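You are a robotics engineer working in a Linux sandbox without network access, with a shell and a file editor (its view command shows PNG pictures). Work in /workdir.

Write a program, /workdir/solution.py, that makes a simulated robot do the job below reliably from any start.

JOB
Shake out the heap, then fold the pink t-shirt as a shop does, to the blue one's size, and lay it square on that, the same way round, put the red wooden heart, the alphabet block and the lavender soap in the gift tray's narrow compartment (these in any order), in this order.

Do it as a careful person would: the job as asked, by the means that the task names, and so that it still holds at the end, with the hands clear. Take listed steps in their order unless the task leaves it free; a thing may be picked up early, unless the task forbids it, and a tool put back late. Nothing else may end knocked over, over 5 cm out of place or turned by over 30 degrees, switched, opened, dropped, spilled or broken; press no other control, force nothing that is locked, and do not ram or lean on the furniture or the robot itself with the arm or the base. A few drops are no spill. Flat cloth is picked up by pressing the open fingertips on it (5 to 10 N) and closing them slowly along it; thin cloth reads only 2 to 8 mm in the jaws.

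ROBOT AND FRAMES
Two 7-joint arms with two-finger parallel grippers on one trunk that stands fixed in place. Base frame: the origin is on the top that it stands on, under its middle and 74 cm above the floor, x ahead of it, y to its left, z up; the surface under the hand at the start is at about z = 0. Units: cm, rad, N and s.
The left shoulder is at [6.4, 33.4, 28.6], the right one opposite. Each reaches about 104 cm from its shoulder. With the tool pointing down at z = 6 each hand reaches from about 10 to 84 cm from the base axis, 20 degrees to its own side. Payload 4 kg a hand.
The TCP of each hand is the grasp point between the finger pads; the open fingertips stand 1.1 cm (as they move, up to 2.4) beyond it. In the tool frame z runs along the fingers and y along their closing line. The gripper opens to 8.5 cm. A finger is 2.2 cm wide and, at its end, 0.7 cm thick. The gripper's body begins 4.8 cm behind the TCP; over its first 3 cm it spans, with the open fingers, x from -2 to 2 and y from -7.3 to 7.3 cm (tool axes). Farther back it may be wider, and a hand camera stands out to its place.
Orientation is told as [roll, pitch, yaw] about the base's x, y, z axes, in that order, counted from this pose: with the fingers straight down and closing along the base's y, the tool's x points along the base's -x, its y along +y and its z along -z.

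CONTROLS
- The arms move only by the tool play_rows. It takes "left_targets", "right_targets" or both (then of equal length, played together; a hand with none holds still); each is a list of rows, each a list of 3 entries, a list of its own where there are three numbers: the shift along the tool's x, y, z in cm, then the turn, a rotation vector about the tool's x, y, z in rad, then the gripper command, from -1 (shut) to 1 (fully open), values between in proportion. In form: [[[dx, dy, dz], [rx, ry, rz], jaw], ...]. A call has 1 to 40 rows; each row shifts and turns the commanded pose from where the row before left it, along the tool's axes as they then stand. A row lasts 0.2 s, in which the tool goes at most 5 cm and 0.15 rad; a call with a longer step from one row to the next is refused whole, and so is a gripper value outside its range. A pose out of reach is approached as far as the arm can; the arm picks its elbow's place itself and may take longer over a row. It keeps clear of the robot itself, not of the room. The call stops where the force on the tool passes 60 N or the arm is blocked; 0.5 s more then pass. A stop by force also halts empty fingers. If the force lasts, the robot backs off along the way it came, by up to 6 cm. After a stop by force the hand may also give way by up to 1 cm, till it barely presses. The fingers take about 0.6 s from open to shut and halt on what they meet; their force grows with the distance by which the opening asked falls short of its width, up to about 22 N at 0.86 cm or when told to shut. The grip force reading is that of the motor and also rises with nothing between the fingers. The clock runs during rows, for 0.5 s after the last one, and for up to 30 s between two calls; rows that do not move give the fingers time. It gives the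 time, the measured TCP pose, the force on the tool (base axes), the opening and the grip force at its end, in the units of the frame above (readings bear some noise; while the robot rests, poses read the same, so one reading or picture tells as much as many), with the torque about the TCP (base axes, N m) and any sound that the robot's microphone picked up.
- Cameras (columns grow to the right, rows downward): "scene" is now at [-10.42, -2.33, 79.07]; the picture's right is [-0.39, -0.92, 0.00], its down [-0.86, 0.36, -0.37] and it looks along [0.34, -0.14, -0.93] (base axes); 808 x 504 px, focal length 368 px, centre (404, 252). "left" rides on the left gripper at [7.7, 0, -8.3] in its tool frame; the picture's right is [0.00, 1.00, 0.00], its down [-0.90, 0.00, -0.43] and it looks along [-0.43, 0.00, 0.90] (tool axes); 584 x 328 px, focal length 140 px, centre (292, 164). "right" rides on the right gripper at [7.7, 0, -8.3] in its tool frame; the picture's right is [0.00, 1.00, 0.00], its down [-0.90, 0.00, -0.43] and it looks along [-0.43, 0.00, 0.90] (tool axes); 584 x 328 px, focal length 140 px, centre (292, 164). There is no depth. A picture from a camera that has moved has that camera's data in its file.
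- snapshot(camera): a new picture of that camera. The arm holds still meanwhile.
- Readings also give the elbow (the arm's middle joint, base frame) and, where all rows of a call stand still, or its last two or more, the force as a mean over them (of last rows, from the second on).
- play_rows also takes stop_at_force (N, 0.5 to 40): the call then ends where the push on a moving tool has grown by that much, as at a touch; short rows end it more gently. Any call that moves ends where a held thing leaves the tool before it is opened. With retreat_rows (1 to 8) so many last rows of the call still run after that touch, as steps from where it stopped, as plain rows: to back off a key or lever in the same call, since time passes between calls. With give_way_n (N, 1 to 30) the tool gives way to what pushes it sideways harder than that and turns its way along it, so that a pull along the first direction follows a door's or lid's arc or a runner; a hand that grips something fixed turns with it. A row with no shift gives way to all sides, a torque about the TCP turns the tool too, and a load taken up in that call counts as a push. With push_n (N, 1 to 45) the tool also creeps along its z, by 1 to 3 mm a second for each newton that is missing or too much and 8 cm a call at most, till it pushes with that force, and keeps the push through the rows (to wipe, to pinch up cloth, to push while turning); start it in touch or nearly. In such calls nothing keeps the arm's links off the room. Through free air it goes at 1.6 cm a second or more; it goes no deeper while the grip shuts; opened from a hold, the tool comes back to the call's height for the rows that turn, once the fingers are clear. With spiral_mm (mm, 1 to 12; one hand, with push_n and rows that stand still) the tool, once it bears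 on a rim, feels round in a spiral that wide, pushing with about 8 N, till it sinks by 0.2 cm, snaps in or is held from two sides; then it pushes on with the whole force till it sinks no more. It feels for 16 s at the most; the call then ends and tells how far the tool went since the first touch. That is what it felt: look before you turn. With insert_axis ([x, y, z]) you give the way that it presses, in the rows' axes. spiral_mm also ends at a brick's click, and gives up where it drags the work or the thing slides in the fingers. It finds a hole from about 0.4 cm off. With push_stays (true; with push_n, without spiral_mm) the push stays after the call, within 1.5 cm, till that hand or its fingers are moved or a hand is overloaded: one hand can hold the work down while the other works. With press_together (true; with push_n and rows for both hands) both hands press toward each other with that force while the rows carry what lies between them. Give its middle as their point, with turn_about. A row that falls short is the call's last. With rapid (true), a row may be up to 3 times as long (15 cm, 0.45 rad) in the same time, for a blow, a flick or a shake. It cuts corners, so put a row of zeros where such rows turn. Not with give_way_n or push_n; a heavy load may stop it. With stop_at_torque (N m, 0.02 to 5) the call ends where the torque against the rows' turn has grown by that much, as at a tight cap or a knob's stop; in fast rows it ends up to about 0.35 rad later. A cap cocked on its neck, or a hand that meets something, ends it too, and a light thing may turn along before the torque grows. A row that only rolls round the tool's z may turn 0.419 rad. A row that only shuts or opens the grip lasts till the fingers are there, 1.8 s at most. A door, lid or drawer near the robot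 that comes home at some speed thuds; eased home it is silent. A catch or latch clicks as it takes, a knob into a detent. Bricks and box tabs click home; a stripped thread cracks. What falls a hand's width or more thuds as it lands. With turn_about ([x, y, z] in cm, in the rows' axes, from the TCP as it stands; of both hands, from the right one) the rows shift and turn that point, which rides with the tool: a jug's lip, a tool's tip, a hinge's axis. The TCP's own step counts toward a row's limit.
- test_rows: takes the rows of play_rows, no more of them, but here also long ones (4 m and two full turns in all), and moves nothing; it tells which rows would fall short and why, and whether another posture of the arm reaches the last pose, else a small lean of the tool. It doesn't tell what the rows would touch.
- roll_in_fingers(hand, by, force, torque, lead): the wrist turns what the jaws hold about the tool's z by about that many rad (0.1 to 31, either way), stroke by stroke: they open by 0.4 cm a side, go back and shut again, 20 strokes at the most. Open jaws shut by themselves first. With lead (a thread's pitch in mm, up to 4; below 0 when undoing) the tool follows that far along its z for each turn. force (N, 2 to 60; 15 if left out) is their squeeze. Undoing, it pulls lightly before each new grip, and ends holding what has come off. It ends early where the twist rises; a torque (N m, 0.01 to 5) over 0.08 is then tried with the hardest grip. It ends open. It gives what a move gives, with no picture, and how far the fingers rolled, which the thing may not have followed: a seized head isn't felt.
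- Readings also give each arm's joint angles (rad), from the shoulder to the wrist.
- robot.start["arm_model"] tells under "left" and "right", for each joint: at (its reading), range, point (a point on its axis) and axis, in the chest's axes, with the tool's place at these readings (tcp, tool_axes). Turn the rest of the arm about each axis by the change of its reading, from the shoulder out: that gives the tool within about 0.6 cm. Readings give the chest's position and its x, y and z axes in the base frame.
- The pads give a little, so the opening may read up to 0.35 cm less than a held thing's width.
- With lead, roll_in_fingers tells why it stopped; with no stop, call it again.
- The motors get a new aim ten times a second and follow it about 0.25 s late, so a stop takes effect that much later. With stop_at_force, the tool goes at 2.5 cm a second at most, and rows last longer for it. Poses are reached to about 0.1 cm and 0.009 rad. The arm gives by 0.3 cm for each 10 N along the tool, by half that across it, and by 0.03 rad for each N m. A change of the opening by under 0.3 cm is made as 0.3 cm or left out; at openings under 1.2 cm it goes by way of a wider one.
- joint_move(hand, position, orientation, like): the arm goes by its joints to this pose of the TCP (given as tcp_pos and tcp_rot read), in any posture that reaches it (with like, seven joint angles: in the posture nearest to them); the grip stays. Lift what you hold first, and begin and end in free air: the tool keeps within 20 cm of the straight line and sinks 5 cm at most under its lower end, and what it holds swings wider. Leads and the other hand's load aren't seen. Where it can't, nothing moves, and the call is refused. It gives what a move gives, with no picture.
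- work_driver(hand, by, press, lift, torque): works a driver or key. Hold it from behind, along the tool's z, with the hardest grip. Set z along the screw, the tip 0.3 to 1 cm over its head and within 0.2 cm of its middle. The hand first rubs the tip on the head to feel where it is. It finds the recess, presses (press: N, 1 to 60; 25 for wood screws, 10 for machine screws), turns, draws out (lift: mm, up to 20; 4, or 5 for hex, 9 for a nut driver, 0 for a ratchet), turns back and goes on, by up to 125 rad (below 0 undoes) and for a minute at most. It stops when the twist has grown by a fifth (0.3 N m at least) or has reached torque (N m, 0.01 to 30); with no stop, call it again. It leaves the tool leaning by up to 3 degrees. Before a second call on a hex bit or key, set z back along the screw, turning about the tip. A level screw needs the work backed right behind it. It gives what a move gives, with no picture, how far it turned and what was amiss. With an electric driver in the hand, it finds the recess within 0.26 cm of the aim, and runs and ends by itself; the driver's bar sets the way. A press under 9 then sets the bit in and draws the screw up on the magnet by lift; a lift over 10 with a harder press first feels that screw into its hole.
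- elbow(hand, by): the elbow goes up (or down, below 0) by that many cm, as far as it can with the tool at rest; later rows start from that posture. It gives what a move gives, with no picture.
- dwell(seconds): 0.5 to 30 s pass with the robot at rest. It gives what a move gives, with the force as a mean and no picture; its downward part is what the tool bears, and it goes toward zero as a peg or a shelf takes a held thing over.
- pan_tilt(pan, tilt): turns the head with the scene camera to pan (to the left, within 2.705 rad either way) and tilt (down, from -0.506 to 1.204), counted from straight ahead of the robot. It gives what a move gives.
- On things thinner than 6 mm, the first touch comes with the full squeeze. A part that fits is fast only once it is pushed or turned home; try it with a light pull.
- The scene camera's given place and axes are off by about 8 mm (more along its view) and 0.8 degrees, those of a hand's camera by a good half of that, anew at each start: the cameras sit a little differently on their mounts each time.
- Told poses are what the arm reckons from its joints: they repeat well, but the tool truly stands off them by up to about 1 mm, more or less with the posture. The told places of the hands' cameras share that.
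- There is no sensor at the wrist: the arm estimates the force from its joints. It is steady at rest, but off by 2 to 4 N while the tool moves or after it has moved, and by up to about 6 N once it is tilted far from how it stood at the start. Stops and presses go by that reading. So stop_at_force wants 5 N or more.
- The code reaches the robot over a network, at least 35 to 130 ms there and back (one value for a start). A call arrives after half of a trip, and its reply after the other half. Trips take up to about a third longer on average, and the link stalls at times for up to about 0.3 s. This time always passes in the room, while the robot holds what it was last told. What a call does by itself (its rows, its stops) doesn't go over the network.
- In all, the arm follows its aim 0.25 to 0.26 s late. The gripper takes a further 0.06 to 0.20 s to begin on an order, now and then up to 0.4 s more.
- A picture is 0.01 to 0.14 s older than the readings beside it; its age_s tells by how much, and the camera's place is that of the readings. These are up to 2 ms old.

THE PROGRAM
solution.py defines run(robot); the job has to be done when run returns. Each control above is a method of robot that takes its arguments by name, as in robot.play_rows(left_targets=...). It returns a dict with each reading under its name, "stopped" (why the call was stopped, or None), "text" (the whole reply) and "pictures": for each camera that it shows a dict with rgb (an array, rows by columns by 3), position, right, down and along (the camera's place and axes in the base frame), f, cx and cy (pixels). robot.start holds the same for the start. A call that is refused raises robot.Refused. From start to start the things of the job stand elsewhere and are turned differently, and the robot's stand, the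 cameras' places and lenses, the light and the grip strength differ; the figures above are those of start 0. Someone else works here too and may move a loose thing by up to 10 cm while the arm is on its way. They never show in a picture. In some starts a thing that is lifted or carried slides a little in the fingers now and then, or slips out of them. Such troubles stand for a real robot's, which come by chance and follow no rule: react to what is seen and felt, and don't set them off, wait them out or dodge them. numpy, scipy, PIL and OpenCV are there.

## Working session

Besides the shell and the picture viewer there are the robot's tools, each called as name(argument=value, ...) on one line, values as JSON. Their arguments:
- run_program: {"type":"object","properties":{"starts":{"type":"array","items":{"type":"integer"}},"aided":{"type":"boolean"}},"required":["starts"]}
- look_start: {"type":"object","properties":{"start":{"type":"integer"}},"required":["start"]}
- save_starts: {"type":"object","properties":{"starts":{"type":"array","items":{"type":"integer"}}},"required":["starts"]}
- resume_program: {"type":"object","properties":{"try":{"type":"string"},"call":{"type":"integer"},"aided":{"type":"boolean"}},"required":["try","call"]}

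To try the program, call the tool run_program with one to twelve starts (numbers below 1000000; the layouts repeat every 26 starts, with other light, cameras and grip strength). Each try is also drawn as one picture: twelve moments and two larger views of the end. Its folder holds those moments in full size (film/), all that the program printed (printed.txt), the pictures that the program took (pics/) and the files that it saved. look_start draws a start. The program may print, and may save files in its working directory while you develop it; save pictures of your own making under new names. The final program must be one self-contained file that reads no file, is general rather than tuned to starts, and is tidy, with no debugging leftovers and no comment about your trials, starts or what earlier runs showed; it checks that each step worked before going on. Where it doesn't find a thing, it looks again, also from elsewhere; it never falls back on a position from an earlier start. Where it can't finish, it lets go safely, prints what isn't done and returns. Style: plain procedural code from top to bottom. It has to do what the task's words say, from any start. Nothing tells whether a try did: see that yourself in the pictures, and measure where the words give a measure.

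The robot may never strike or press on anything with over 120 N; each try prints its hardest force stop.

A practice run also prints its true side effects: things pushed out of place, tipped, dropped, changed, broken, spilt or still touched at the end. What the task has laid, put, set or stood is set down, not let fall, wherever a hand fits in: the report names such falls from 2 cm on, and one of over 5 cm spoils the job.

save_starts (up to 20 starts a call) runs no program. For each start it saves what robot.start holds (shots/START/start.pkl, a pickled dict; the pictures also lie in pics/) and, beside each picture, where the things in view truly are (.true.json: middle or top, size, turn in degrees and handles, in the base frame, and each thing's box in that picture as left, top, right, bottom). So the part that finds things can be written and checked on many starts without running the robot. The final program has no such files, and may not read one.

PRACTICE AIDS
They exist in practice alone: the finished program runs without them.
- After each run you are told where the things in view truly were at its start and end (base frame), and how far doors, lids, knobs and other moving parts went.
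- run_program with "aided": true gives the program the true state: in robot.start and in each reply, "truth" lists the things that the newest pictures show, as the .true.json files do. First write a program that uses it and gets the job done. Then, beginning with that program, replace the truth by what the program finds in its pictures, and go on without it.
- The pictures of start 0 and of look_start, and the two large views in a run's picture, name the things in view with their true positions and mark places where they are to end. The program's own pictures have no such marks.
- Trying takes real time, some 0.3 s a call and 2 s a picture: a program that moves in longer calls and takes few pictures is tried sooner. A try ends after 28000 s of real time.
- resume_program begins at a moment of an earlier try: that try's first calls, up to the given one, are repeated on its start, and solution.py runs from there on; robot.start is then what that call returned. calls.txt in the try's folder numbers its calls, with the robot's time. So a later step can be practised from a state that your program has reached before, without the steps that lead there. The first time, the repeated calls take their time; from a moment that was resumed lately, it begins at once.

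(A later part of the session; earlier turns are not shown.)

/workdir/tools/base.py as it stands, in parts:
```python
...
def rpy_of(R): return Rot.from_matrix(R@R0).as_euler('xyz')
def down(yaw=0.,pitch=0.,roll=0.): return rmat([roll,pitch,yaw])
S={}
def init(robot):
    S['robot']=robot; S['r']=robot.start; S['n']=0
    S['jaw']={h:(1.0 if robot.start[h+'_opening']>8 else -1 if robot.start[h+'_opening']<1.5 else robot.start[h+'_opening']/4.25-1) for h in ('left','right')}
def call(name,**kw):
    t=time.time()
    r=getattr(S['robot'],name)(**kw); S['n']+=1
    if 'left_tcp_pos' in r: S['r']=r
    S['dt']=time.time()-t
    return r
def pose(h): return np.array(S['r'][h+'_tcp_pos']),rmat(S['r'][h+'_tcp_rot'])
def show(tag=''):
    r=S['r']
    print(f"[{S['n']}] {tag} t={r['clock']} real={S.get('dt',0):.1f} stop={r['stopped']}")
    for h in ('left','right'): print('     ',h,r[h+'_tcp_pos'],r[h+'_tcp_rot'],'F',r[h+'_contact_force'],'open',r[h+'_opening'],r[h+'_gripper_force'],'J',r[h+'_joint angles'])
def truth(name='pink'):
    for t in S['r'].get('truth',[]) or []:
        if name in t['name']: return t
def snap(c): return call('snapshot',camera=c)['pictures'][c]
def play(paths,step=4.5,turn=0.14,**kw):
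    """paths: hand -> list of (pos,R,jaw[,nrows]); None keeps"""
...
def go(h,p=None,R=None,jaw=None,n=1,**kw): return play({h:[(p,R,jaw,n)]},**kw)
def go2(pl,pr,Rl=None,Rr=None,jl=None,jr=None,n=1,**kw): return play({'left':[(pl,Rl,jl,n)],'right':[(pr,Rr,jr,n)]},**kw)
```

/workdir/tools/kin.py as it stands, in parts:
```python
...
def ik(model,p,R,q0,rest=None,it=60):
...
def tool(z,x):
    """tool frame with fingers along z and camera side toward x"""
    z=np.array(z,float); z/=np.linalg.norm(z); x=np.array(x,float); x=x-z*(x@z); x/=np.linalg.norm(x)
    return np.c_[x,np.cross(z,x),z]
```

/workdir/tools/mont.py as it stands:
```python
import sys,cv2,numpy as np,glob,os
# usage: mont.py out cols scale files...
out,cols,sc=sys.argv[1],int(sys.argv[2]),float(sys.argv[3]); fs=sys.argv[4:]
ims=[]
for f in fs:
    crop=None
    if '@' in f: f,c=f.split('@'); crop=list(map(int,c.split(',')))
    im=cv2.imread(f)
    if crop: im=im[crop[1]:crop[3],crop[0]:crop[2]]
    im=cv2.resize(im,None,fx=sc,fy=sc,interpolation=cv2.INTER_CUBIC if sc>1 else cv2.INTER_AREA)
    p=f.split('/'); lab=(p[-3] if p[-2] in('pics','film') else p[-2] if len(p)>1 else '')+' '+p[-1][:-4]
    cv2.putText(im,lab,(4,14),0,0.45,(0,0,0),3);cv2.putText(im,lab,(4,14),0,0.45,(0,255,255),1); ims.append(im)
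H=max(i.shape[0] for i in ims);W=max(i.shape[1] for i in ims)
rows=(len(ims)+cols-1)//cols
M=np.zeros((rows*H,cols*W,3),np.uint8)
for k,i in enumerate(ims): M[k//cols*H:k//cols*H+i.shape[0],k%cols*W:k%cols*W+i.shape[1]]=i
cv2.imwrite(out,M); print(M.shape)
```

run_program(starts=[1,5,3,12,18,19], aided=true)

```text
start 1: the program ran to its end; ended at 59 s after 32 calls; force stops 0; side effects: baby tee is still touched; picture: runs/005_start1/film.png
truly, at the start (base frame, cm): pink baby t-shirt middle [29.6, 0.7, 3.4], its own corners (two of the hem, then the upper outer ends) [[25.7, 5.5, 0.2], [27.4, 2.4, 0.2], [24.5, -7.3, 0.6], [38.6, 4.4, 0.1]], the middle of its top edge [33.9, -7.3, 0.8], 23% lying open; red wooden heart middle [37.5, -19.0, 1.7], turned 86.0 degrees; gift tray's narrow compartment top [17.6, 36.6, 0.5], turned 94.0 degrees; alphabet block middle [29.8, -18.4, 2.6], turned 92.0 degrees; lavender soap middle [22.2, -17.9, 1.9], turned 81.0 degrees; small green board middle [29.8, -18.4, 0.4], turned 86.0 degrees
truly, at the end (base frame, cm): pink baby t-shirt middle [53.9, 19.4, 31.2], its own corners (two of the hem, then the upper outer ends) [[49.1, 16.7, 41.8], [54.8, 12.8, 25.6], [53.4, 24.0, 9.6], [51.2, 14.8, 37.3]], the middle of its top edge [52.5, 16.0, 24.8], 11% lying open; red wooden heart middle [37.5, -19.0, 1.7], turned 86.0 degrees; gift tray's narrow compartment top [17.6, 36.6, 0.5], turned 94.0 degrees; alphabet block middle [29.8, -18.4, 2.6], turned 92.0 degrees; lavender soap middle [22.2, -17.9, 1.9], turned 81.0 degrees
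[41.5, 4.2, 30.3], [47.7, -0.5, 39.2], [48.4, -4.7, 34.6], [47.5, 3.6, 28.5]] neck [54.9, -1.6, 37.2] open 0.16
[18] grabbed t=34.5 real=16.1 stop=None
      left [45.47, -5.93, 31.33] [-0.002, 1.267, 1.771] F [-1.2, -1.1, 0.9] open 0.68 12.7 J [2.532, -0.984, 1.698, 2.152, 0.728, -0.106, 0.374]
      right [45.89, -0.12, 48.03] [-0.005, 0.505, 3.142] F [0.1, -3.4, -1.0] open 0.68 6.6 J [1.138, 0.246, 0.318, 1.148, 0.293, 1.414, -0.836]
[20] swap t=39.5 real=16.1 stop=None
      left [45.99, -0.01, 50.02] [-0.006, 0.674, 2.267] F [0.5, -1.6, -0.8] open 0.44 20.5 J [2.419, -0.298, 1.442, 1.442, 0.349, 1.059, -0.07]
      right [35.94, -30.0, 30.08] [0.005, -0.003, 3.135] F [-0.5, 0.5, -0.8] open 8.48 0.0 J [1.073, -0.03, 0.965, 1.899, 0.03, 1.262, -0.124]
[21] shake t=41.3 real=12.6 stop=None
      left [45.99, -0.02, 50.01] [-0.002, 0.672, 2.269] F [1.9, -1.2, -1.0] open 0.44 20.4 J [2.428, -0.305, 1.442, 1.44, 0.358, 1.065, -0.077]
      right [35.95, -29.99, 30.1] [0.005, -0.003, 3.135] F [0.5, 0.4, -1.0] open 8.48 0.1 J [1.073, -0.03, 0.965, 1.899, 0.03, 1.264, -0.124]
[22] look1 t=43.8 real=14.6 stop=None
      left [46.01, -0.04, 49.95] [0.0, 0.672, 2.271] F [1.7, -1.4, -0.4] open 0.44 19.9 J [2.428, -0.307, 1.442, 1.44, 0.358, 1.065, -0.077]
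      right [35.16, -25.45, 23.76] [-0.251, 0.63, -2.798] F [0.4, -3.5, -0.7] open 8.48 0.2 J [1.316, -0.654, 1.03, 2.524, 0.578, 0.415, -0.255]
   T hang [[43.8, 2.6, 50.5], [46.8, -4.5, 37.2], [50.8, 5.5, 21.4], [46.1, -0.4, 46.7]] neck [46.8, -1.1, 35.9] open 0.1
tip [ 43.5 -25.1  24.9] 6.458523301585399
   T hang [[43.8, 2.6, 50.5], [46.7, -4.5, 37.3], [50.9, 5.5, 21.4], [46.1, -0.4, 46.7]] neck [46.7, -1.1, 36.0] open 0.1
[28] grabbed t=55.2 real=7.1 stop=None
      left [46.01, -0.03, 49.95] [0.0, 0.672, 2.271] F [1.4, -1.8, 0.0] open 0.44 20.2 J [2.428, -0.307, 1.442, 1.44, 0.358, 1.065, -0.077]
      right [43.71, -24.18, 26.1] [0.006, 1.271, -1.77] F [-0.2, -2.0, -1.6] open 0.0 15.2 J [-0.454, 0.595, 0.159, 2.093, -1.145, 1.534, 2.749]
[29] spread t=58.6 real=19.4 stop=None
      left [52.09, 16.04, 40.03] [0.396, 0.253, -3.042] F [2.5, -1.4, 0.0] open 0.32 20.9 J [2.288, -0.387, 1.744, 1.511, 0.188, 1.134, -0.539]
      right [51.97, -15.93, 39.94] [-0.391, 0.251, 3.033] F [0.1, -2.0, -0.3] open 0.0 15.1 J [0.789, 0.185, 0.784, 1.508, -0.515, 1.234, 0.017]
   T spread [[49.1, 16.7, 41.8], [55.1, 13.2, 25.5], [53.3, 24.3, 9.7], [51.2, 14.8, 37.3]] neck [52.6, 16.2, 24.8] open 0.11
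wall 255.3217601776123

start 5: the program ran to its end; ended at 60 s after 32 calls; force stops 0; side effects: baby tee is still touched; picture: runs/005_start5/film.png
truly, at the start (base frame, cm): pink baby t-shirt middle [36.3, 6.5, 3.0], its own corners (two of the hem, then the upper outer ends) [[37.8, 3.7, 0.1], [31.5, 1.2, 0.2], [28.6, 3.1, 0.1], [42.5, 11.8, 0.2]], the middle of its top edge [32.7, 5.3, 3.4], 22% lying open; red wooden heart middle [29.0, -21.1, 1.7], turned -84.0 degrees; gift tray's narrow compartment top [21.9, 39.2, 0.5], turned 107.0 degrees; alphabet block middle [36.7, -20.3, 2.6], turned -78.0 degrees; lavender soap middle [44.2, -19.5, 1.9], turned -89.0 degrees; small green board middle [36.7, -20.3, 0.4], turned -84.0 degrees
truly, at the end (base frame, cm): pink baby t-shirt middle [53.1, -1.4, 38.7], its own corners (two of the hem, then the upper outer ends) [[51.1, 14.8, 35.9], [54.4, 8.5, 29.9], [53.1, -14.8, 35.6], [51.2, -4.8, 25.5]], the middle of its top edge [52.3, -14.4, 44.5], 18% lying open; red wooden heart middle [29.0, -21.1, 1.7], turned -84.0 degrees; gift tray's narrow compartment top [21.9, 39.2, 0.5], turned 107.0 degrees; alphabet block middle [36.7, -20.3, 2.6], turned -78.0 degrees; lavender soap middle [44.2, -19.5, 1.9], turned -89.0 degrees; small green board middle [36.7, -20.3, 0.4], turned -84.0 degrees
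 T hang [[50.0, 2.4, 23.3], [51.6, -1.5, 25.0], [47.0, -2.9, 33.0], [47.4, 4.2, 32.2]] neck [45.7, -2.1, 42.6] open 0.12
[18] grabbed t=34.0 real=9.4 stop=None
      left [49.82, 5.04, 25.9] [-0.016, 1.267, 1.756] F [3.4, -2.7, -0.9] open 0.36 28.9 J [2.276, -1.356, 1.583, 2.101, 0.744, 0.236, 0.684]
      right [45.98, 0.03, 48.0] [-0.002, 0.499, -3.14] F [3.2, 0.7, 0.0] open 0.67 8.9 J [0.906, 0.255, -0.016, 1.127, 0.396, 1.449, -0.904]
[20] swap t=39.1 real=14.5 stop=None
      left [46.15, -0.0, 49.95] [-0.002, 0.667, 2.273] F [1.8, -2.3, -2.2] open 0.36 28.9 J [2.426, -0.271, 1.494, 1.433, 0.291, 1.058, -0.026]
      right [35.99, -30.04, 30.06] [0.0, 0.002, -3.138] F [2.1, 1.0, -1.5] open 8.52 0.0 J [0.613, -0.012, 0.518, 1.892, 0.005, 1.257, -0.093]
[21] shake t=41.8 real=9.6 stop=None
      left [46.15, -0.02, 49.92] [-0.002, 0.667, 2.273] F [2.1, -0.1, -1.0] open 0.36 29.0 J [2.423, -0.26, 1.506, 1.433, 0.272, 1.054, -0.012]
      right [35.99, -30.05, 30.06] [0.0, 0.002, -3.138] F [2.2, 1.3, -1.9] open 8.52 0.0 J [0.613, -0.012, 0.518, 1.892, 0.005, 1.257, -0.093]
[22] look1 t=44.4 real=8.6 stop=None
      left [46.17, -0.04, 50.02] [-0.002, 0.667, 2.273] F [2.2, 0.4, -1.0] open 0.36 28.7 J [2.424, -0.26, 1.508, 1.429, 0.272, 1.056, -0.012]
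      right [35.26, -25.44, 23.63] [-0.255, 0.635, -2.809] F [1.2, 0.8, 0.6] open 8.52 0.1 J [0.915, -0.36, 0.976, 2.534, -0.531, 0.393, 0.969]
   T hang [[46.5, -0.8, 45.8], [47.7, -1.1, 39.2], [47.8, 4.1, 20.7], [45.5, 2.0, 29.0]] neck [50.6, -6.2, 23.8] open 0.11
tip [53.1  1.8 21. ] 1.4718793454191978
   T hang [[46.5, -0.9, 45.8], [47.7, -1.1, 39.2], [47.8, 4.0, 20.7], [45.5, 1.9, 29.0]] neck [50.6, -6.2, 23.8] open 0.11
[28] grabbed t=56.1 real=18.8 stop=None
      left [46.14, -0.07, 49.97] [-0.002, 0.667, 2.273] F [2.1, 0.3, -1.0] open 0.36 29.0 J [2.424, -0.26, 1.508, 1.431, 0.272, 1.056, -0.012]
      right [53.48, 2.73, 22.2] [-0.018, 1.265, -1.787] F [1.9, 0.9, 1.1] open 0.43 9.1 J [2.517, -1.346, 1.749, 1.976, 0.665, 0.08, 0.773]
[29] spread t=59.4 real=15.5 stop=None
      left [51.96, 15.76, 39.95] [0.396, 0.249, -3.042] F [1.2, -6.0, 0.8] open 0.41 28.4 J [2.307, -0.36, 1.799, 1.513, 0.14, 1.127, -0.501]
      right [51.69, -15.7, 40.04] [-0.39, 0.255, 3.035] F [2.2, 4.7, -1.0] open 0.41 28.6 J [2.354, -0.279, 1.943, 1.52, 0.019, 1.119, -0.407]
   T spread [[51.1, 14.8, 35.9], [54.1, 8.5, 30.0], [53.1, -14.8, 35.6], [51.4, -4.8, 25.5]] neck [52.3, -14.4, 44.5] open 0.17
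wall 208.41770553588867

start 3: the program ran to its end; ended at 54 s after 32 calls; force stops 1, the hardest at 72 N; side effects: none; picture: runs/005_start3/film.png
truly, at the start (base frame, cm): pink baby t-shirt middle [30.0, -42.6, 3.4], its own corners (two of the hem, then the upper outer ends) [[33.2, -37.4, 0.2], [31.0, -40.0, 0.2], [20.8, -40.5, 0.6], [36.5, -50.0, 0.1]], the middle of its top edge [24.0, -49.4, 0.8], 23% lying open; red wooden heart middle [32.8, -21.0, 1.7], turned -91.0 degrees; gift tray's narrow compartment top [24.2, 34.3, 0.5], turned 110.0 degrees; alphabet block middle [40.6, -21.1, 2.6], turned -85.0 degrees; lavender soap middle [48.2, -21.3, 1.9], turned -96.0 degrees; small green board middle [40.6, -21.1, 0.4], turned -91.0 degrees
truly, at the end (base frame, cm): pink baby t-shirt middle [46.1, -1.7, 2.1], its own corners (two of the hem, then the upper outer ends) [[43.0, 5.4, 0.2], [46.0, -1.1, 0.2], [34.0, -3.7, 0.1], [55.9, 6.8, 0.1]], the middle of its top edge [47.9, -9.4, 0.1], 30% lying open; red wooden heart middle [32.8, -21.0, 1.7], turned -91.0 degrees; gift tray's narrow compartment top [24.2, 34.3, 0.5], turned 110.0 degrees; alphabet block middle [40.3, -21.3, 2.6], turned -82.0 degrees; lavender soap middle [48.2, -19.6, 1.9], turned -106.0 degrees; small green board middle [40.5, -21.1, 0.4], turned -91.0 degrees
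200968
   T hang [[47.1, 3.7, 31.7], [50.7, -0.2, 41.5], [42.9, -2.3, 33.5], [54.2, 5.1, 29.1]] neck [44.4, -4.3, 37.5] open 0.15
[18] grabbed t=32.5 real=6.0 stop=None
      left [40.88, 27.57, 31.39] [-0.018, 1.276, 1.756] F [-0.9, -0.2, 2.1] open 0.0 16.7 J [-0.97, 0.511, -0.387, 2.042, -0.942, 1.438, 2.508]
      right [45.82, 0.0, 48.0] [0.003, 0.506, -3.14] F [-0.6, -0.3, 1.0] open 0.84 19.2 J [0.698, 0.271, -0.335, 1.126, 0.515, 1.482, -0.983]
[20] swap t=37.9 real=6.7 stop=None
      left [46.0, 0.01, 50.01] [0.0, 0.668, 2.267] F [-1.4, -0.1, 1.3] open 0.0 16.7 J [-1.466, -0.407, -1.398, 1.381, -0.911, 1.363, 0.845]
      right [35.94, -29.94, 30.09] [0.002, 0.002, -3.14] F [-0.5, 0.9, 0.1] open 8.52 0.0 J [0.316, -0.003, 0.216, 1.887, 0.002, 1.258, -0.098]
[21] shake t=40.5 real=2.6 stop=None
      left [45.99, -0.06, 49.9] [-0.002, 0.668, 2.267] F [-3.1, -0.5, 1.9] open 0.0 15.7 J [-1.461, -0.398, -1.408, 1.384, -0.897, 1.347, 0.838]
      right [35.95, -29.95, 30.09] [0.002, 0.002, -3.14] F [-0.4, 0.8, -0.5] open 8.52 0.1 J [0.316, -0.003, 0.216, 1.887, 0.002, 1.258, -0.098]
[22] look1 t=43.2 real=2.1 stop=None
      left [46.0, -0.16, 49.89] [-0.002, 0.668, 2.265] F [-2.8, -0.2, 2.0] open 0.0 16.3 J [-1.463, -0.4, -1.41, 1.382, -0.899, 1.349, 0.836]
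      right [35.09, -25.4, 23.53] [-0.257, 0.634, -2.807] F [-1.2, -0.5, 0.9] open 8.52 0.1 J [0.347, -0.197, 0.602, 2.531, -0.909, 0.586, 1.415]
   T hang [[43.0, 5.4, 0.2], [46.0, -1.1, 0.2], [34.0, -3.7, 0.1], [55.9, 6.8, 0.1]] neck [47.9, -9.4, 0.1] open 0.3
tip [ 44.6  -1.1 -11.6] 0.4476849585439769
   T hang [[43.0, 5.4, 0.2], [46.0, -1.1, 0.2], [34.0, -3.7, 0.1], [55.9, 6.8, 0.1]] neck [47.9, -9.4, 0.1] open 0.3
[28] grabbed t=49.8 real=0.9 stop=None
      left [45.99, -0.16, 49.89] [-0.002, 0.668, 2.265] F [-0.5, 0.1, 2.3] open 0.0 16.8 J [-1.461, -0.4, -1.412, 1.382, -0.899, 1.347, 0.836]
      right [46.56, -13.14, 4.39] [-0.115, 1.295, -1.8] F [-3.0, -0.1, 1.2] open 0.0 16.4 J [-0.654, 1.312, -0.541, 1.953, -1.117, 0.787, 2.95]
[29] spread t=54.1 real=3.0 stop=None
      left [52.04, 16.02, 39.97] [0.398, 0.25, -3.04] F [-0.9, 2.0, 0.2] open 0.0 15.6 J [-2.086, -0.515, -1.573, 1.459, -0.976, 1.578, 0.382]
      right [51.82, -15.94, 40.06] [-0.396, 0.257, 3.033] F [-1.0, -1.1, 0.1] open 0.0 16.1 J [0.408, 0.15, 0.304, 1.504, -0.407, 1.182, -0.075]
   T spread [[43.0, 5.4, 0.2], [46.0, -1.1, 0.2], [34.0, -3.7, 0.1], [55.9, 6.8, 0.1]] neck [47.9, -9.4, 0.1] open 0.3
wall 144.29421067237854

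start 12: the program ran to its end; ended at 38 s after 32 calls; force stops 2, the hardest at 81 N; side effects: baby tee is still touched; picture: runs/005_start12/film.png
truly, at the start (base frame, cm): pink baby t-shirt middle [36.3, 6.5, 3.0], its own corners (two of the hem, then the upper outer ends) [[37.8, 3.7, 0.1], [31.5, 1.2, 0.2], [28.6, 3.1, 0.1], [42.5, 11.8, 0.2]], the middle of its top edge [32.7, 5.3, 3.4], 22% lying open; red wooden heart middle [36.1, -20.2, 1.7], turned 100.0 degrees; gift tray's narrow compartment top [22.4, 43.6, 0.5], turned 80.0 degrees; alphabet block middle [28.5, -21.5, 2.6], turned 106.0 degrees; lavender soap middle [21.0, -22.9, 1.9], turned 95.0 degrees; small green board middle [28.5, -21.5, 0.4], turned 100.0 degrees
truly, at the end (base frame, cm): pink baby t-shirt middle [51.4, -13.9, 30.0], its own corners (two of the hem, then the upper outer ends) [[49.1, -17.9, 32.9], [43.9, -18.9, 30.7], [43.4, -16.9, 27.7], [54.0, -11.5, 14.1]], the middle of its top edge [48.9, -11.2, 33.6], 13% lying open; red wooden heart middle [36.1, -20.2, 1.7], turned 100.0 degrees; gift tray's narrow compartment top [22.2, 44.1, 0.5], turned 79.0 degrees; alphabet block middle [28.5, -21.5, 2.6], turned 106.0 degrees; lavender soap middle [21.0, -22.9, 1.9], turned 95.0 degrees
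9 -8.6] 1.3205548900302004
   T hang [[37.8, 3.7, 0.1], [31.5, 1.2, 0.2], [28.6, 3.1, 0.1], [42.5, 11.8, 0.2]] neck [32.7, 5.3, 3.4] open 0.22
[18] grabbed t=19.0 real=2.0 stop=None
      left [37.55, 18.24, 4.86] [-0.169, 1.283, 1.51] F [-0.9, 0.5, 0.0] open 0.0 30.7 J [-0.963, 1.36, -0.606, 2.169, -0.883, 0.623, 3.047]
      right [37.0, -2.62, 20.84] [0.005, -0.021, 1.028] F [2.2, 1.5, 1.0] open 0.0 33.3 J [3.061, -0.834, 1.672, 1.745, 0.855, 1.358, 2.615]
[20] swap t=22.5 real=2.0 stop=None
      left [37.55, 20.24, 19.81] [-0.166, 1.283, 1.511] F [-2.1, 1.3, -0.4] open 0.0 30.1 J [-1.159, 1.016, -0.913, 2.241, -0.726, 0.747, 2.564]
      right [39.66, -23.23, 45.77] [0.005, -0.028, 1.026] F [2.7, 0.6, -0.3] open 8.53 0.1 J [2.48, -0.7, 1.094, 1.309, 0.71, 2.047, 3.06]
[21] shake t=24.0 real=1.5 stop=None
      left [37.49, 20.21, 19.81] [-0.171, 1.279, 1.506] F [0.8, 1.9, 0.1] open 0.0 30.7 J [-1.157, 1.011, -0.908, 2.241, -0.73, 0.752, 2.571]
      right [39.66, -23.22, 45.77] [0.003, -0.024, 1.026] F [2.4, -0.1, 0.6] open 8.53 0.1 J [2.484, -0.698, 1.098, 1.307, 0.71, 2.051, 3.061]
[22] look1 t=28.1 real=2.6 stop=None
      left [37.5, 20.24, 19.77] [-0.17, 1.284, 1.508] F [0.5, 1.9, 0.6] open 0.0 30.7 J [-1.159, 1.018, -0.906, 2.241, -0.73, 0.752, 2.573]
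      right [29.51, -6.3, 24.27] [1.021, 0.953, -0.429] F [1.0, 2.4, -0.4] open 8.53 0.1 J [2.136, -1.265, 1.634, 2.532, 0.11, 0.105, 1.908]
   T hang [[37.8, 3.7, 0.1], [31.5, 1.2, 0.2], [28.6, 3.1, 0.1], [42.5, 11.8, 0.2]] neck [32.7, 5.3, 3.4] open 0.22
tip [ 39.7   9.7 -37.7] 1.047424116647653
   T hang [[37.8, 3.7, 0.1], [31.5, 1.2, 0.2], [28.6, 3.1, 0.1], [42.5, 11.8, 0.2]] neck [32.7, 5.3, 3.4] open 0.22
[28] grabbed t=34.2 real=11.8 stop=None
      left [37.5, 20.23, 19.77] [-0.17, 1.284, 1.51] F [1.4, 1.2, 0.8] open 0.0 30.4 J [-1.159, 1.018, -0.906, 2.241, -0.73, 0.752, 2.573]
      right [40.71, 0.6, 3.22] [0.063, 1.332, -1.562] F [2.0, 3.0, 0.9] open 0.41 42.2 J [2.379, -1.85, 2.061, 2.124, 0.222, 0.019, 1.878]
[29] spread t=38.2 real=28.3 stop=None
      left [52.01, 15.98, 39.99] [0.391, 0.249, -3.04] F [-1.6, 1.8, -1.4] open 0.0 30.6 J [-0.164, 0.188, -0.394, 1.47, -0.246, 1.155, -0.204]
      right [51.91, -16.16, 39.96] [-0.396, 0.255, 3.037] F [1.4, 1.3, 0.1] open 0.37 42.0 J [2.524, -0.204, 2.253, 1.518, -0.148, 1.131, -0.244]
   T spread [[49.1, -17.9, 33.0], [43.5, -18.6, 30.9], [43.2, -16.8, 27.7], [53.9, -12.0, 14.0]] neck [49.0, -11.2, 33.5] open 0.14
wall 73.34201526641846

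start 18: the program ran to its end; ended at 37 s after 32 calls; force stops 0; side effects: baby tee is still touched; picture: runs/005_start18/film.png
truly, at the start (base frame, cm): pink baby t-shirt middle [34.6, 10.7, 3.4], its own corners (two of the hem, then the upper outer ends) [[30.7, 15.5, 0.2], [32.4, 12.4, 0.2], [29.5, 2.7, 0.6], [43.6, 14.4, 0.1]], the middle of its top edge [38.9, 2.7, 0.8], 23% lying open; red wooden heart middle [45.7, -18.2, 1.7], turned 86.0 degrees; gift tray's narrow compartment top [23.9, 46.1, 0.5], turned 108.0 degrees; alphabet block middle [37.9, -17.7, 2.6], turned 92.0 degrees; lavender soap middle [30.4, -17.2, 1.9], turned 81.0 degrees; small green board middle [37.9, -17.7, 0.4], turned 86.0 degrees
truly, at the end (base frame, cm): pink baby t-shirt middle [38.7, 15.6, 12.8], its own corners (two of the hem, then the upper outer ends) [[36.4, 20.4, 9.4], [33.0, 17.6, 3.6], [41.7, 8.3, 0.1], [41.1, 22.2, 8.7]], the middle of its top edge [40.5, 15.9, 7.2], 18% lying open; red wooden heart middle [45.7, -18.2, 1.7], turned 86.0 degrees; gift tray's narrow compartment top [23.9, 46.1, 0.5], turned 108.0 degrees; alphabet block middle [37.9, -17.7, 2.6], turned 92.0 degrees; lavender soap middle [30.4, -17.2, 1.9], turned 81.0 degrees; small green board middle [37.9, -17.7, 0.4], turned 86.0 degrees; folded blue baby t-shirt middle [39.2, 51.2, 3.5], turned 108.0 degrees; white gift tray middle [35.2, 49.8, 1.3], turned 108.0 degrees; folded yellow baby t-shirt middle [38.8, 50.6, 1.5], turned 108.0 degrees
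56
   T hang [[30.7, 15.5, 0.2], [32.4, 12.4, 0.2], [29.5, 2.7, 0.6], [43.6, 14.4, 0.1]] neck [38.9, 2.7, 0.8] open 0.23
[18] grabbed t=22.8 real=17.4 stop=None
      left [35.05, 18.1, 5.33] [0.007, 1.268, 1.782] F [-1.6, -1.4, -0.4] open 0.44 7.1 J [-1.148, 1.47, -0.738, 2.32, -0.885, 0.354, 3.04]
      right [35.69, -2.74, 23.12] [-0.005, -0.014, 1.115] F [-1.4, 0.4, -0.8] open 0.0 20.9 J [3.061, -0.824, 1.597, 1.731, 0.843, 1.433, 2.665]
[20] swap t=26.1 real=8.4 stop=None
      left [35.03, 19.73, 18.39] [0.007, 1.266, 1.782] F [-2.5, -1.0, -2.4] open 0.44 6.5 J [-1.278, 1.114, -1.005, 2.395, -0.744, 0.508, 2.56]
      right [39.37, -21.85, 44.39] [-0.003, -0.019, 1.117] F [-0.6, 1.0, -0.2] open 8.53 0.1 J [2.541, -0.742, 1.066, 1.354, 0.745, 2.049, 3.058]
[21] shake t=27.9 real=8.8 stop=None
      left [35.0, 19.72, 18.44] [0.007, 1.262, 1.78] F [-1.5, -1.4, -0.9] open 0.44 6.6 J [-1.276, 1.107, -1.004, 2.396, -0.747, 0.511, 2.562]
      right [39.37, -21.81, 44.38] [-0.005, -0.014, 1.117] F [-1.2, 0.8, 0.6] open 8.53 0.0 J [2.546, -0.74, 1.073, 1.353, 0.745, 2.053, 3.058]
[22] look1 t=31.4 real=12.4 stop=None
      left [35.01, 19.73, 18.4] [0.007, 1.269, 1.784] F [-1.8, -1.1, -1.2] open 0.44 6.5 J [-1.278, 1.115, -1.002, 2.396, -0.747, 0.51, 2.566]
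      right [30.85, -10.53, 29.65] [-0.862, 0.555, 2.204] F [0.2, -0.5, -1.9] open 8.53 0.2 J [2.634, -0.182, 0.927, 2.531, 1.309, 1.206, 3.049]
   T hang [[34.5, 21.2, 5.5], [30.9, 18.7, 0.2], [33.1, 6.7, 0.2], [39.3, 21.7, 5.2]] neck [37.1, 15.4, 4.0] open 0.19
tip [30.2 -9.1 25.5] 0.0022138756285203726
   T hang [[34.5, 21.2, 5.5], [30.9, 18.7, 0.2], [33.1, 6.7, 0.2], [39.4, 21.7, 5.2]] neck [37.2, 15.4, 4.0] open 0.19
[28] grabbed t=34.8 real=4.8 stop=None
      left [35.02, 19.73, 18.4] [0.007, 1.269, 1.782] F [-1.9, -1.0, -1.2] open 0.44 6.8 J [-1.278, 1.115, -1.002, 2.396, -0.747, 0.51, 2.566]
      right [30.86, -10.34, 29.59] [-0.869, 0.559, 2.199] F [-0.4, 0.1, -1.5] open 0.0 21.4 J [2.37, -0.119, 0.717, 2.529, 1.309, 1.124, 3.06]
[29] spread t=36.7 real=8.4 stop=None
      left [38.18, 18.99, 22.32] [0.368, 1.115, 2.315] F [-2.9, -1.4, -2.2] open 0.44 6.6 J [-1.283, 0.874, -1.162, 2.424, -1.012, 0.436, 2.339]
      right [32.59, -10.94, 30.32] [-0.822, 0.545, 2.283] F [-1.0, 0.2, -3.1] open 0.0 21.5 J [3.058, -0.644, 0.986, 2.525, 1.318, 1.738, 3.061]
   T spread [[36.7, 20.5, 9.4], [34.4, 17.3, 3.4], [41.5, 8.4, 0.1], [41.6, 22.2, 8.7]] neck [41.2, 16.0, 7.2] open 0.18
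wall 94.34162926673889

start 19: the program ran to its end; ended at 52 s after 32 calls; force stops 0; side effects: baby tee is still touched; picture: runs/005_start19/film.png
truly, at the start (base frame, cm): pink baby t-shirt middle [34.7, 5.4, 3.0], its own corners (two of the hem, then the upper outer ends) [[33.2, 8.3, 0.1], [39.5, 10.8, 0.2], [42.4, 8.9, 0.1], [28.5, 0.2, 0.1]], the middle of its top edge [38.3, 6.7, 3.4], 22% lying open; red wooden heart middle [33.2, -23.3, 1.7], turned -67.0 degrees; gift tray's narrow compartment top [26.7, 35.8, 0.5], turned 97.0 degrees; alphabet block middle [40.3, -20.3, 2.6], turned -61.0 degrees; lavender soap middle [47.3, -17.3, 1.9], turned -72.0 degrees; small green board middle [40.3, -20.3, 0.4], turned -67.0 degrees
truly, at the end (base frame, cm): pink baby t-shirt middle [54.3, 3.0, 32.8], its own corners (two of the hem, then the upper outer ends) [[51.0, 14.0, 37.5], [51.6, 9.2, 38.3], [49.9, -15.3, 39.2], [58.5, 11.6, 16.3]], the middle of its top edge [55.0, -7.3, 22.7], 22% lying open; red wooden heart middle [33.2, -23.3, 1.7], turned -67.0 degrees; gift tray's narrow compartment top [26.7, 35.8, 0.5], turned 97.0 degrees; alphabet block middle [40.3, -20.3, 2.6], turned -61.0 degrees; lavender soap middle [47.3, -17.3, 1.9], turned -72.0 degrees; small green board middle [40.3, -20.3, 0.4], turned -67.0 degrees; folded blue baby t-shirt middle [42.7, 38.0, 3.5], turned 97.0 degrees

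   T hang [[42.1, -0.9, 25.5], [50.3, 2.8, 28.1], [53.0, 5.9, 35.8], [47.4, -7.2, 33.1]] neck [50.4, 2.8, 45.1] open 0.14
[18] grabbed t=30.9 real=5.8 stop=None
      left [43.83, 1.92, 27.73] [-0.004, 1.265, 1.768] F [-0.9, -0.4, -0.1] open 0.27 42.0 J [2.309, -1.152, 1.642, 2.278, 0.55, -0.017, 0.733]
      right [45.97, 0.01, 47.88] [0.0, 0.504, -3.138] F [-0.1, 1.2, -2.4] open 0.49 41.5 J [1.543, 0.316, 0.963, 1.162, 0.042, 1.384, -0.654]
[20] swap t=36.2 real=14.3 stop=None
      left [46.0, 0.0, 49.94] [0.005, 0.675, 2.276] F [-0.5, 0.8, -0.5] open 0.27 41.1 J [2.356, -0.182, 1.56, 1.447, 0.11, 1.025, 0.11]
      right [35.89, -29.95, 30.14] [0.004, 0.0, 3.138] F [-0.2, -0.1, -1.2] open 8.47 0.1 J [1.925, -0.534, 1.265, 1.904, 0.517, 1.435, -0.787]
[21] shake t=38.1 real=6.6 stop=None
      left [45.98, -0.02, 50.02] [0.005, 0.675, 2.276] F [-2.1, 0.8, -1.9] open 0.27 42.0 J [2.368, -0.213, 1.524, 1.443, 0.175, 1.03, 0.059]
      right [35.89, -29.95, 30.14] [0.004, 0.0, 3.138] F [0.0, 0.1, -2.2] open 8.47 0.0 J [1.927, -0.534, 1.265, 1.904, 0.515, 1.436, -0.787]
[22] look1 t=40.7 real=8.4 stop=None
      left [46.0, 0.01, 49.97] [0.005, 0.675, 2.276] F [-3.1, 1.3, -1.7] open 0.27 41.4 J [2.368, -0.213, 1.524, 1.445, 0.175, 1.03, 0.059]
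      right [35.03, -25.33, 23.68] [-0.253, 0.635, -2.801] F [-0.1, 0.4, -2.7] open 8.47 0.1 J [1.916, -1.215, 0.719, 2.529, 1.157, 1.211, -1.161]
   T hang [[45.8, -0.6, 46.7], [46.0, -6.1, 40.8], [43.2, -0.8, 20.3], [46.1, -7.7, 25.7]] neck [52.8, -0.6, 20.4] open 0.13
tip [42.8 -0.3 21. ] 0.34750286226048777
   T hang [[45.8, -0.6, 46.7], [46.0, -6.1, 40.8], [43.3, -0.9, 20.3], [46.2, -7.6, 25.6]] neck [52.9, -0.5, 20.4] open 0.13
[28] grabbed t=48.9 real=5.2 stop=None
      left [45.99, -0.01, 49.97] [0.005, 0.675, 2.276] F [-2.6, 1.1, 0.0] open 0.27 41.7 J [2.37, -0.213, 1.524, 1.445, 0.175, 1.03, 0.059]
      right [42.9, 0.71, 22.15] [0.002, 1.272, -1.768] F [1.7, 1.3, -6.3] open 0.23 19.8 J [2.466, -1.752, 1.339, 2.328, 1.972, 0.644, -0.426]
[29] spread t=51.6 real=10.0 stop=None
      left [51.93, 15.75, 40.11] [0.395, 0.253, -3.039] F [-1.3, -5.6, 0.2] open 0.27 42.4 J [2.33, -0.318, 1.873, 1.511, 0.075, 1.124, -0.45]
      right [51.9, -15.79, 40.07] [-0.393, 0.25, 3.044] F [0.7, 6.0, -0.8] open 0.23 20.2 J [2.475, -0.935, 1.072, 1.506, 0.995, 1.557, -1.19]
   T spread [[51.0, 14.0, 37.5], [51.5, 9.2, 38.3], [50.0, -15.4, 39.2], [59.0, 11.8, 16.4]] neck [55.3, -7.4, 22.6] open 0.24
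wall 168.89592671394348
```

```bash
cd /workdir; grep -H wall runs/*/printed.txt
```

```text
runs/005_start1/printed.txt:wall 1798327818.8831072
runs/005_start1/printed.txt:wall 255.3217601776123
runs/005_start12/printed.txt:wall 1798327817.2327337
runs/005_start12/printed.txt:wall 73.34201526641846
runs/005_start18/printed.txt:wall 1798327816.3193045
runs/005_start18/printed.txt:wall 94.34162926673889
runs/005_start19/printed.txt:wall 1798327817.2623575
runs/005_start19/printed.txt:wall 168.89592671394348
runs/005_start3/printed.txt:wall 1798327817.3780954
runs/005_start3/printed.txt:wall 144.29421067237854
runs/005_start5/printed.txt:wall 1798327818.0486252
runs/005_start5/printed.txt:wall 208.41770553588867
```

```bash
cd /workdir; ls runs/005_start19/pics | grep png | tr '\n' ' '; P=runs/005_start19/pics; Q=runs/005_start5/pics;  R=runs/005_start1/pics; python3 tools/mont.py out/m.png 3 1 $P/01[4-9]_left.png $P/02*_right.png $P/03*_*.png  $R/02*_right.png
```

```text
000_left.png 000_right.png 000_scene.png 005_scene.png 006_right.png 007_left.png 016_left.png 019_left.png 021_left.png 029_right.png 032_right.png 034_right.png 038_scene.png 039_left.png 040_right.png (1512, 2424, 3)
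```

View /workdir/out/m.png

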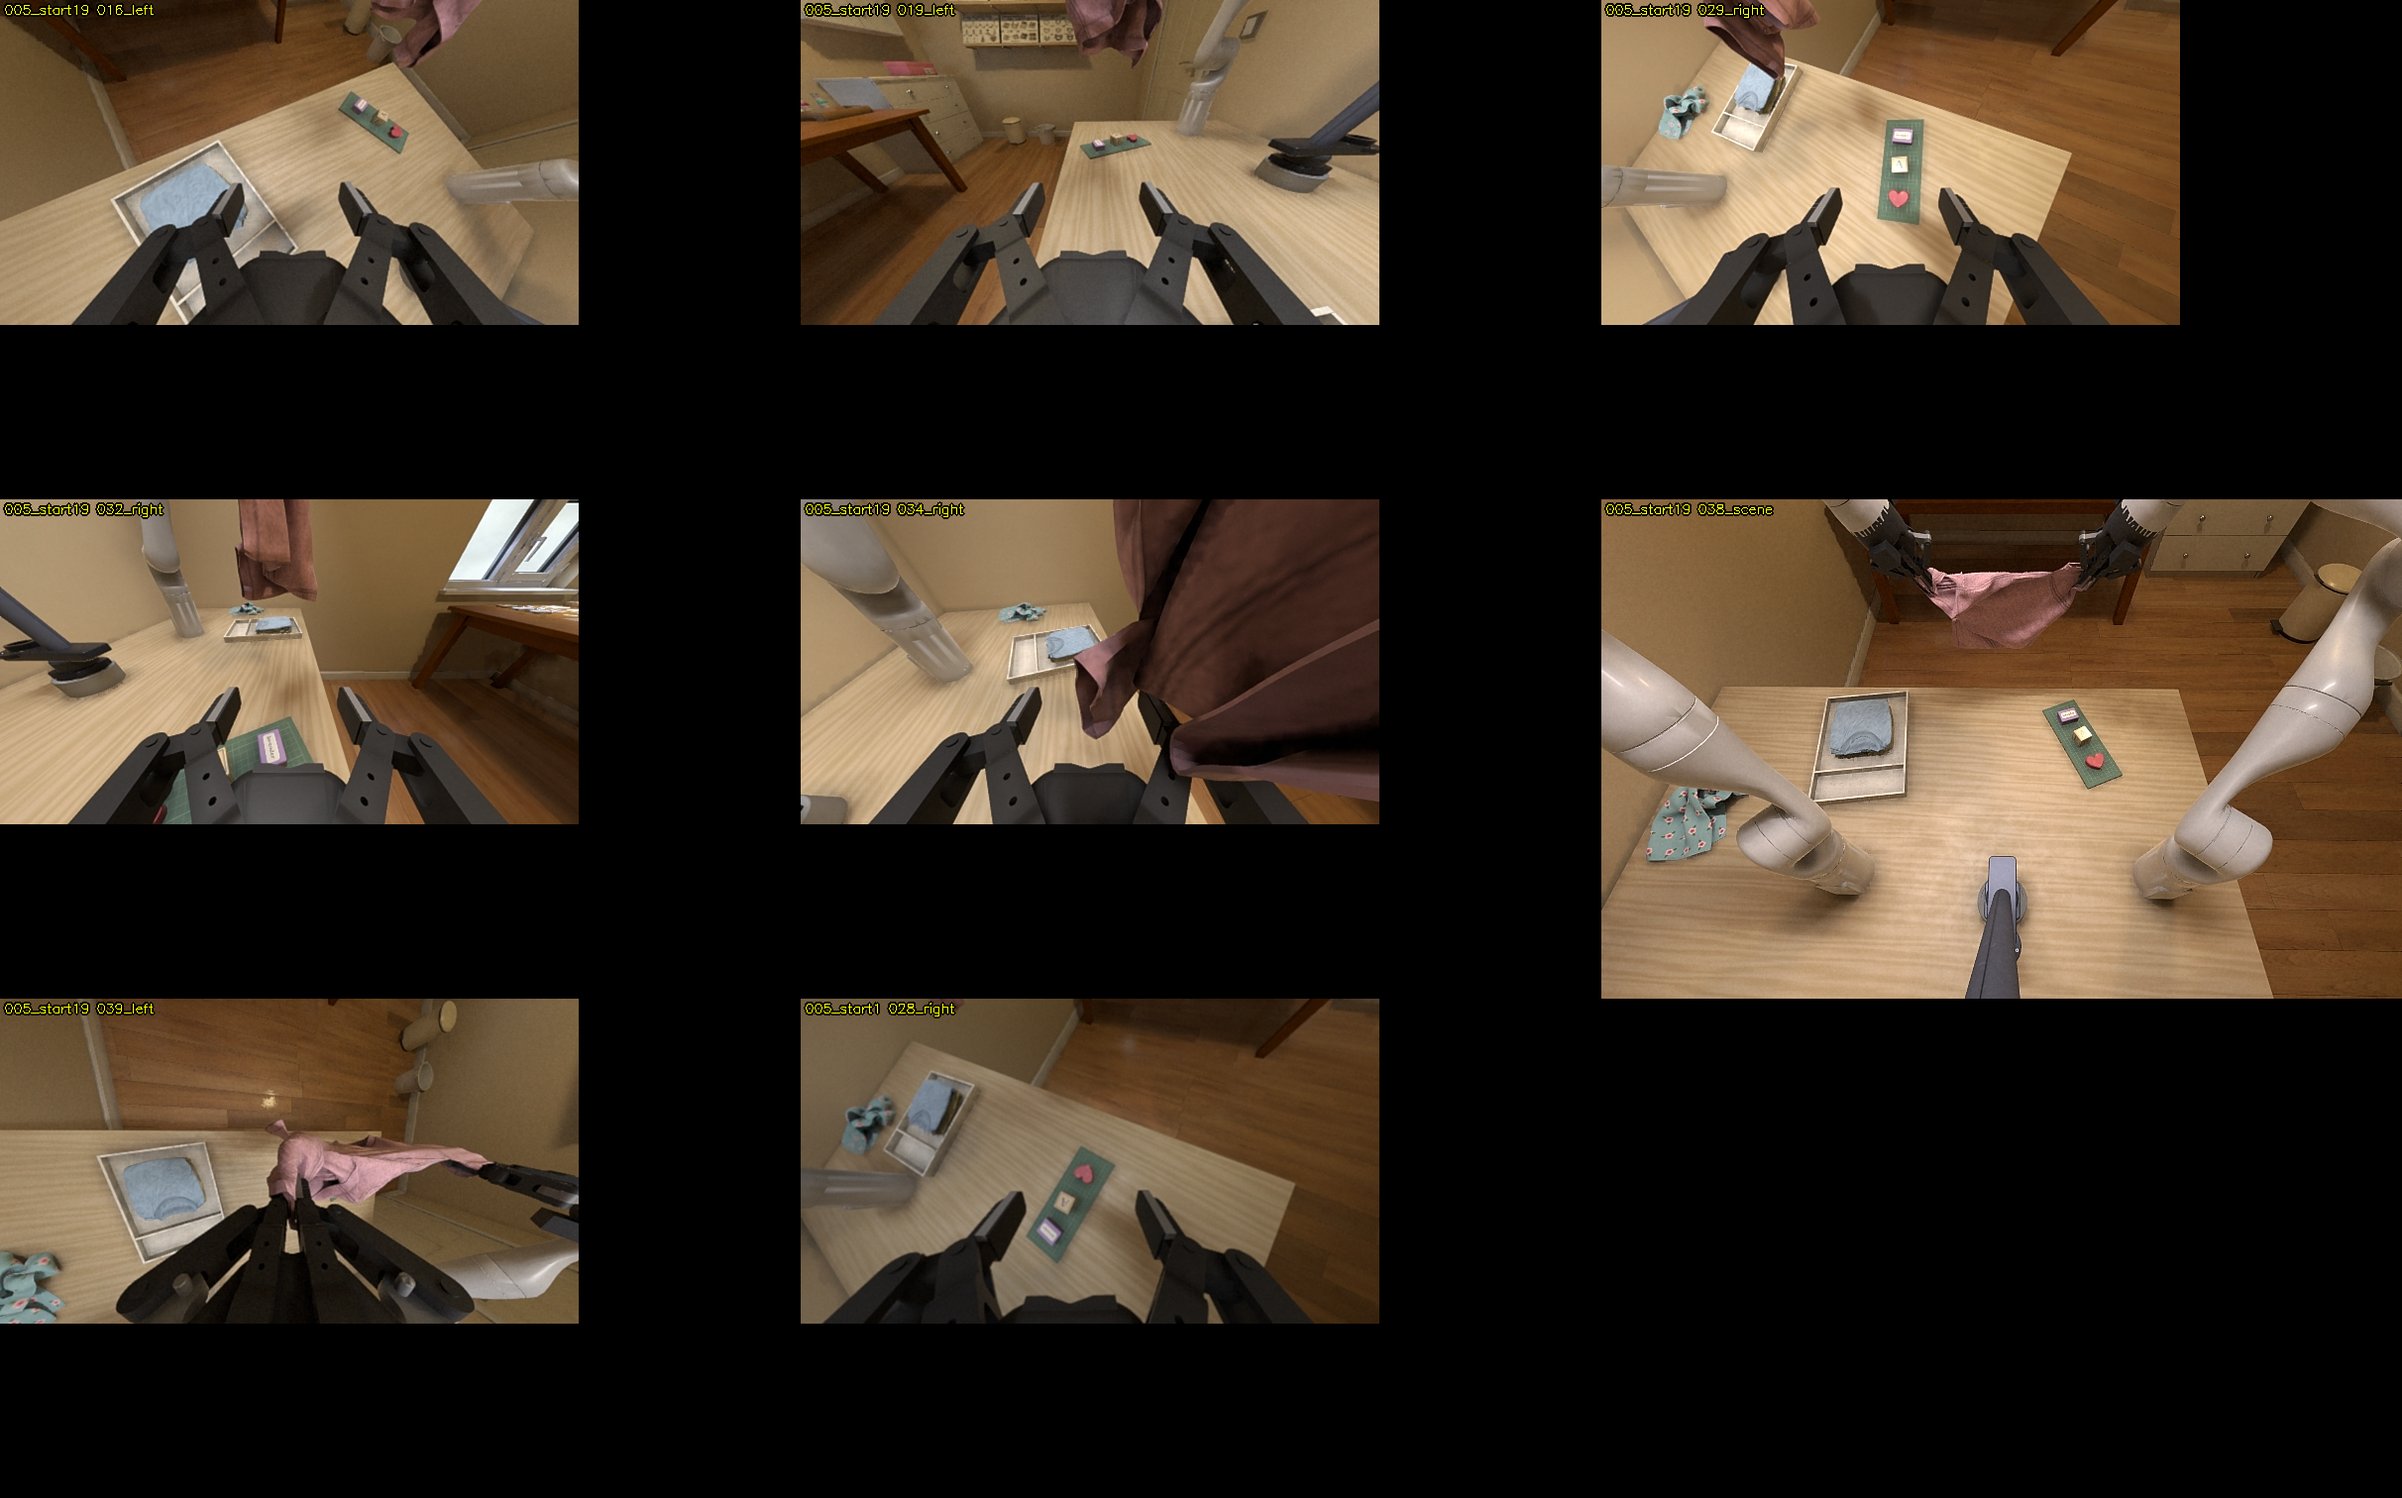

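```bash
cd /workdir; cat >> tools/base.py <<'E'
import sys, builtins
_log=open('log.txt','w',buffering=1) if 'runs' in __import__('os').getcwd() else sys.stdout
def print(*a): builtins.print(*a,file=_log)
E
cat > tools/mv.py <<'E'
np.set_printoptions(precision=1,suppress=True,linewidth=200)
SG={'left':1,'right':-1}; OT={'left':'right','right':'left'}
REST=np.array([0,.4,0,1.6,0,1.1,0]); DN=down(np.pi)
def jmove(h,p,R,rest=None):
    p=np.array(p,float)
    if rest is None:
        w=p-31*R[:,2]; az=np.arctan2(w[1]-33*SG[h],w[0]-6); rest=REST.copy(); rest[0]=-SG[h]*az
    q,e,_=ik(S['model'][h],p,R,rest,rest)
    return call('joint_move',hand=h,position=list(map(float,p)),orientation=rpy_of(R).tolist(),like=q.tolist())
def tr(tag):
    t=truth()
    if t: print('   T',tag,t['own_corners'],'neck',t['neck'],'open',t['lies_open'],'top',t['top_z']); S['t']=t
    return S.get('t')
def side(h,az=0.,dip=0.45):
    s=SG[h]; return tool([np.sin(az)*np.cos(dip),-s*np.cos(az)*np.cos(dip),-np.sin(dip)],[0,0,1])
def shake(hs,n=2,amp=10):
    play({h:[(pose(h)[0]-[0,0,amp],None,None),(pose(h)[0],None,None)]*n for h in hs},step=14,rapid=True); show('shake')
def jaw_of(w): return w/4.25-1
def ext(w): return 2.4-(5.7-np.sqrt(32.5-(w/2-0.6)**2))
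def closing(d,h=None):
    """tool down, closing along d, camera as far from the robot as may be"""
    a=np.arctan2(d[1],d[0])+np.pi/2
    return down((a-np.pi/2)%np.pi+np.pi/2)
PARK={'left':[48,38,22],'right':[48,-38,22]}
def pinch(T,w=4.,z=0.,force=7):
    """T: hand->(xy,R)"""
    play({h:[([p[0],p[1],max(12,pose(h)[0][2])],R,jaw_of(w)),([p[0],p[1],z+ext(w)+3],None,None),([p[0],p[1],z+ext(w)+0.1],None,None,2)] for h,(p,R) in T.items()}); show('down')
    call('play_rows',push_n=force,**{h+'_targets':[[[0,0,0],[0,0,0],j] for j in [jaw_of(w)]*3+list(np.linspace(jaw_of(w),-1,6))+[-1]] for h in T}); show('pinched')
    for h in T: S['jaw'][h]=-1
E
cat > tools/e3.py <<'E'
def grab_air(B,tip,az=0.6,dip=0.5):
    R=side(B,az,dip); g=np.array(tip)+R[:,2]*0.5
    jmove(B,g-R[:,2]*12,R); show('pre')
    go(B,g,R,1); go(B,jaw=-1); show('grabbed')
def run(robot):
    init(robot); S['model']=robot.start['arm_model']; t0=time.time()
    c=np.array([t for t in robot.start['truth'] if 'pink' in t['name']][0]['centre'])
    for h in ('right','left'): jmove(h,PARK[h],DN); show()
    call('pan_tilt',pan=0,tilt=1.0); snap('scene'); snap('right'); snap('left')
    A='right'
    play({A:[([c[0],c[1],20],None,1),([c[0],c[1],5.],None,None)]}); go(A,jaw=-1); show('pick')
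    play({A:[([c[0],c[1],30],None,None),([42,0,45],side(A,0.9,1.0),None)]}); show('up')
    shake([A]); snap('scene'); t=tr('hang')
    H=np.array(t['own_corners'][:2]); k=int(np.argmin(H[:,2])); B='left'
    grab_air(B,H[k]+[0,0,.7])
    go(A,jaw=1)
    play({A:[([42,-20,42],None,None),(PARK[A],DN,None)],B:[(pose(B)[0]+[0,0,10],None,None),([42,0,45],side(B,0.9,1.0),None)]}); show('swap')
    shake([B]); snap('scene'); t=tr('hang')
    # turn the free corner toward the free hand
    d=np.array(t['own_corners'][1-k])-pose(B)[0]; a=np.arctan2(-0.8,-0.5)-np.arctan2(d[1],d[0]); a=np.clip((a+np.pi)%(2*np.pi)-np.pi,-1.3,1.3)
    go(B,None,Rot.from_rotvec([0,0,a]).as_matrix()@DN@Rot.from_rotvec([0,.3,0]).as_matrix()); call('dwell',seconds=1.5)
    snap('scene'); t=tr('hang')
    grab_air(A,np.array(t['own_corners'][1-k])+[0,0,.7])
    RL,RR=side('left',0.9,1.0),side('right',0.9,1.0); yc=5
    d=18
    go2([45,yc+d/2,40],[45,yc-d/2,40],RL,RR); f0=np.array(S['r']['left_contact_force'])-S['r']['right_contact_force']; show('two')
    while d<40:
        d+=2; go2([45,yc+d/2,40],[45,yc-d/2,40]); f=np.array(S['r']['left_contact_force'])-S['r']['right_contact_force']; print(d,f,f0)
        if f[1]-f0[1]<-9: break
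    d-=1.5;go2([45,yc+d/2,40],[45,yc-d/2,40])
    snap('scene'); tr('spread'); shake(['left','right']); snap('scene'); tr('spread')
    W=[(50,34),(46,22),(36,12),(26,6),(18,3.5)]
    play({h:[([x,yc+SG[h]*d/2,z],None,None) for x,z in W] for h in SG}); show('laid')
    go2(None,None,jl=-0.2,jr=-0.2)
    play({h:[(pose(h)[0]+[0,SG[h]*3,10],None,None),(PARK[h],DN,None)] for h in SG}); show('away')
    snap('scene'); tr('flat')
    go('right',[30,yc,22]); snap('right')
    print('wall',time.time()-t0)
E
cat tools/base.py tools/kin.py tools/vis.py tools/mv.py tools/e3.py > solution.py
```

```text
(no output)
```

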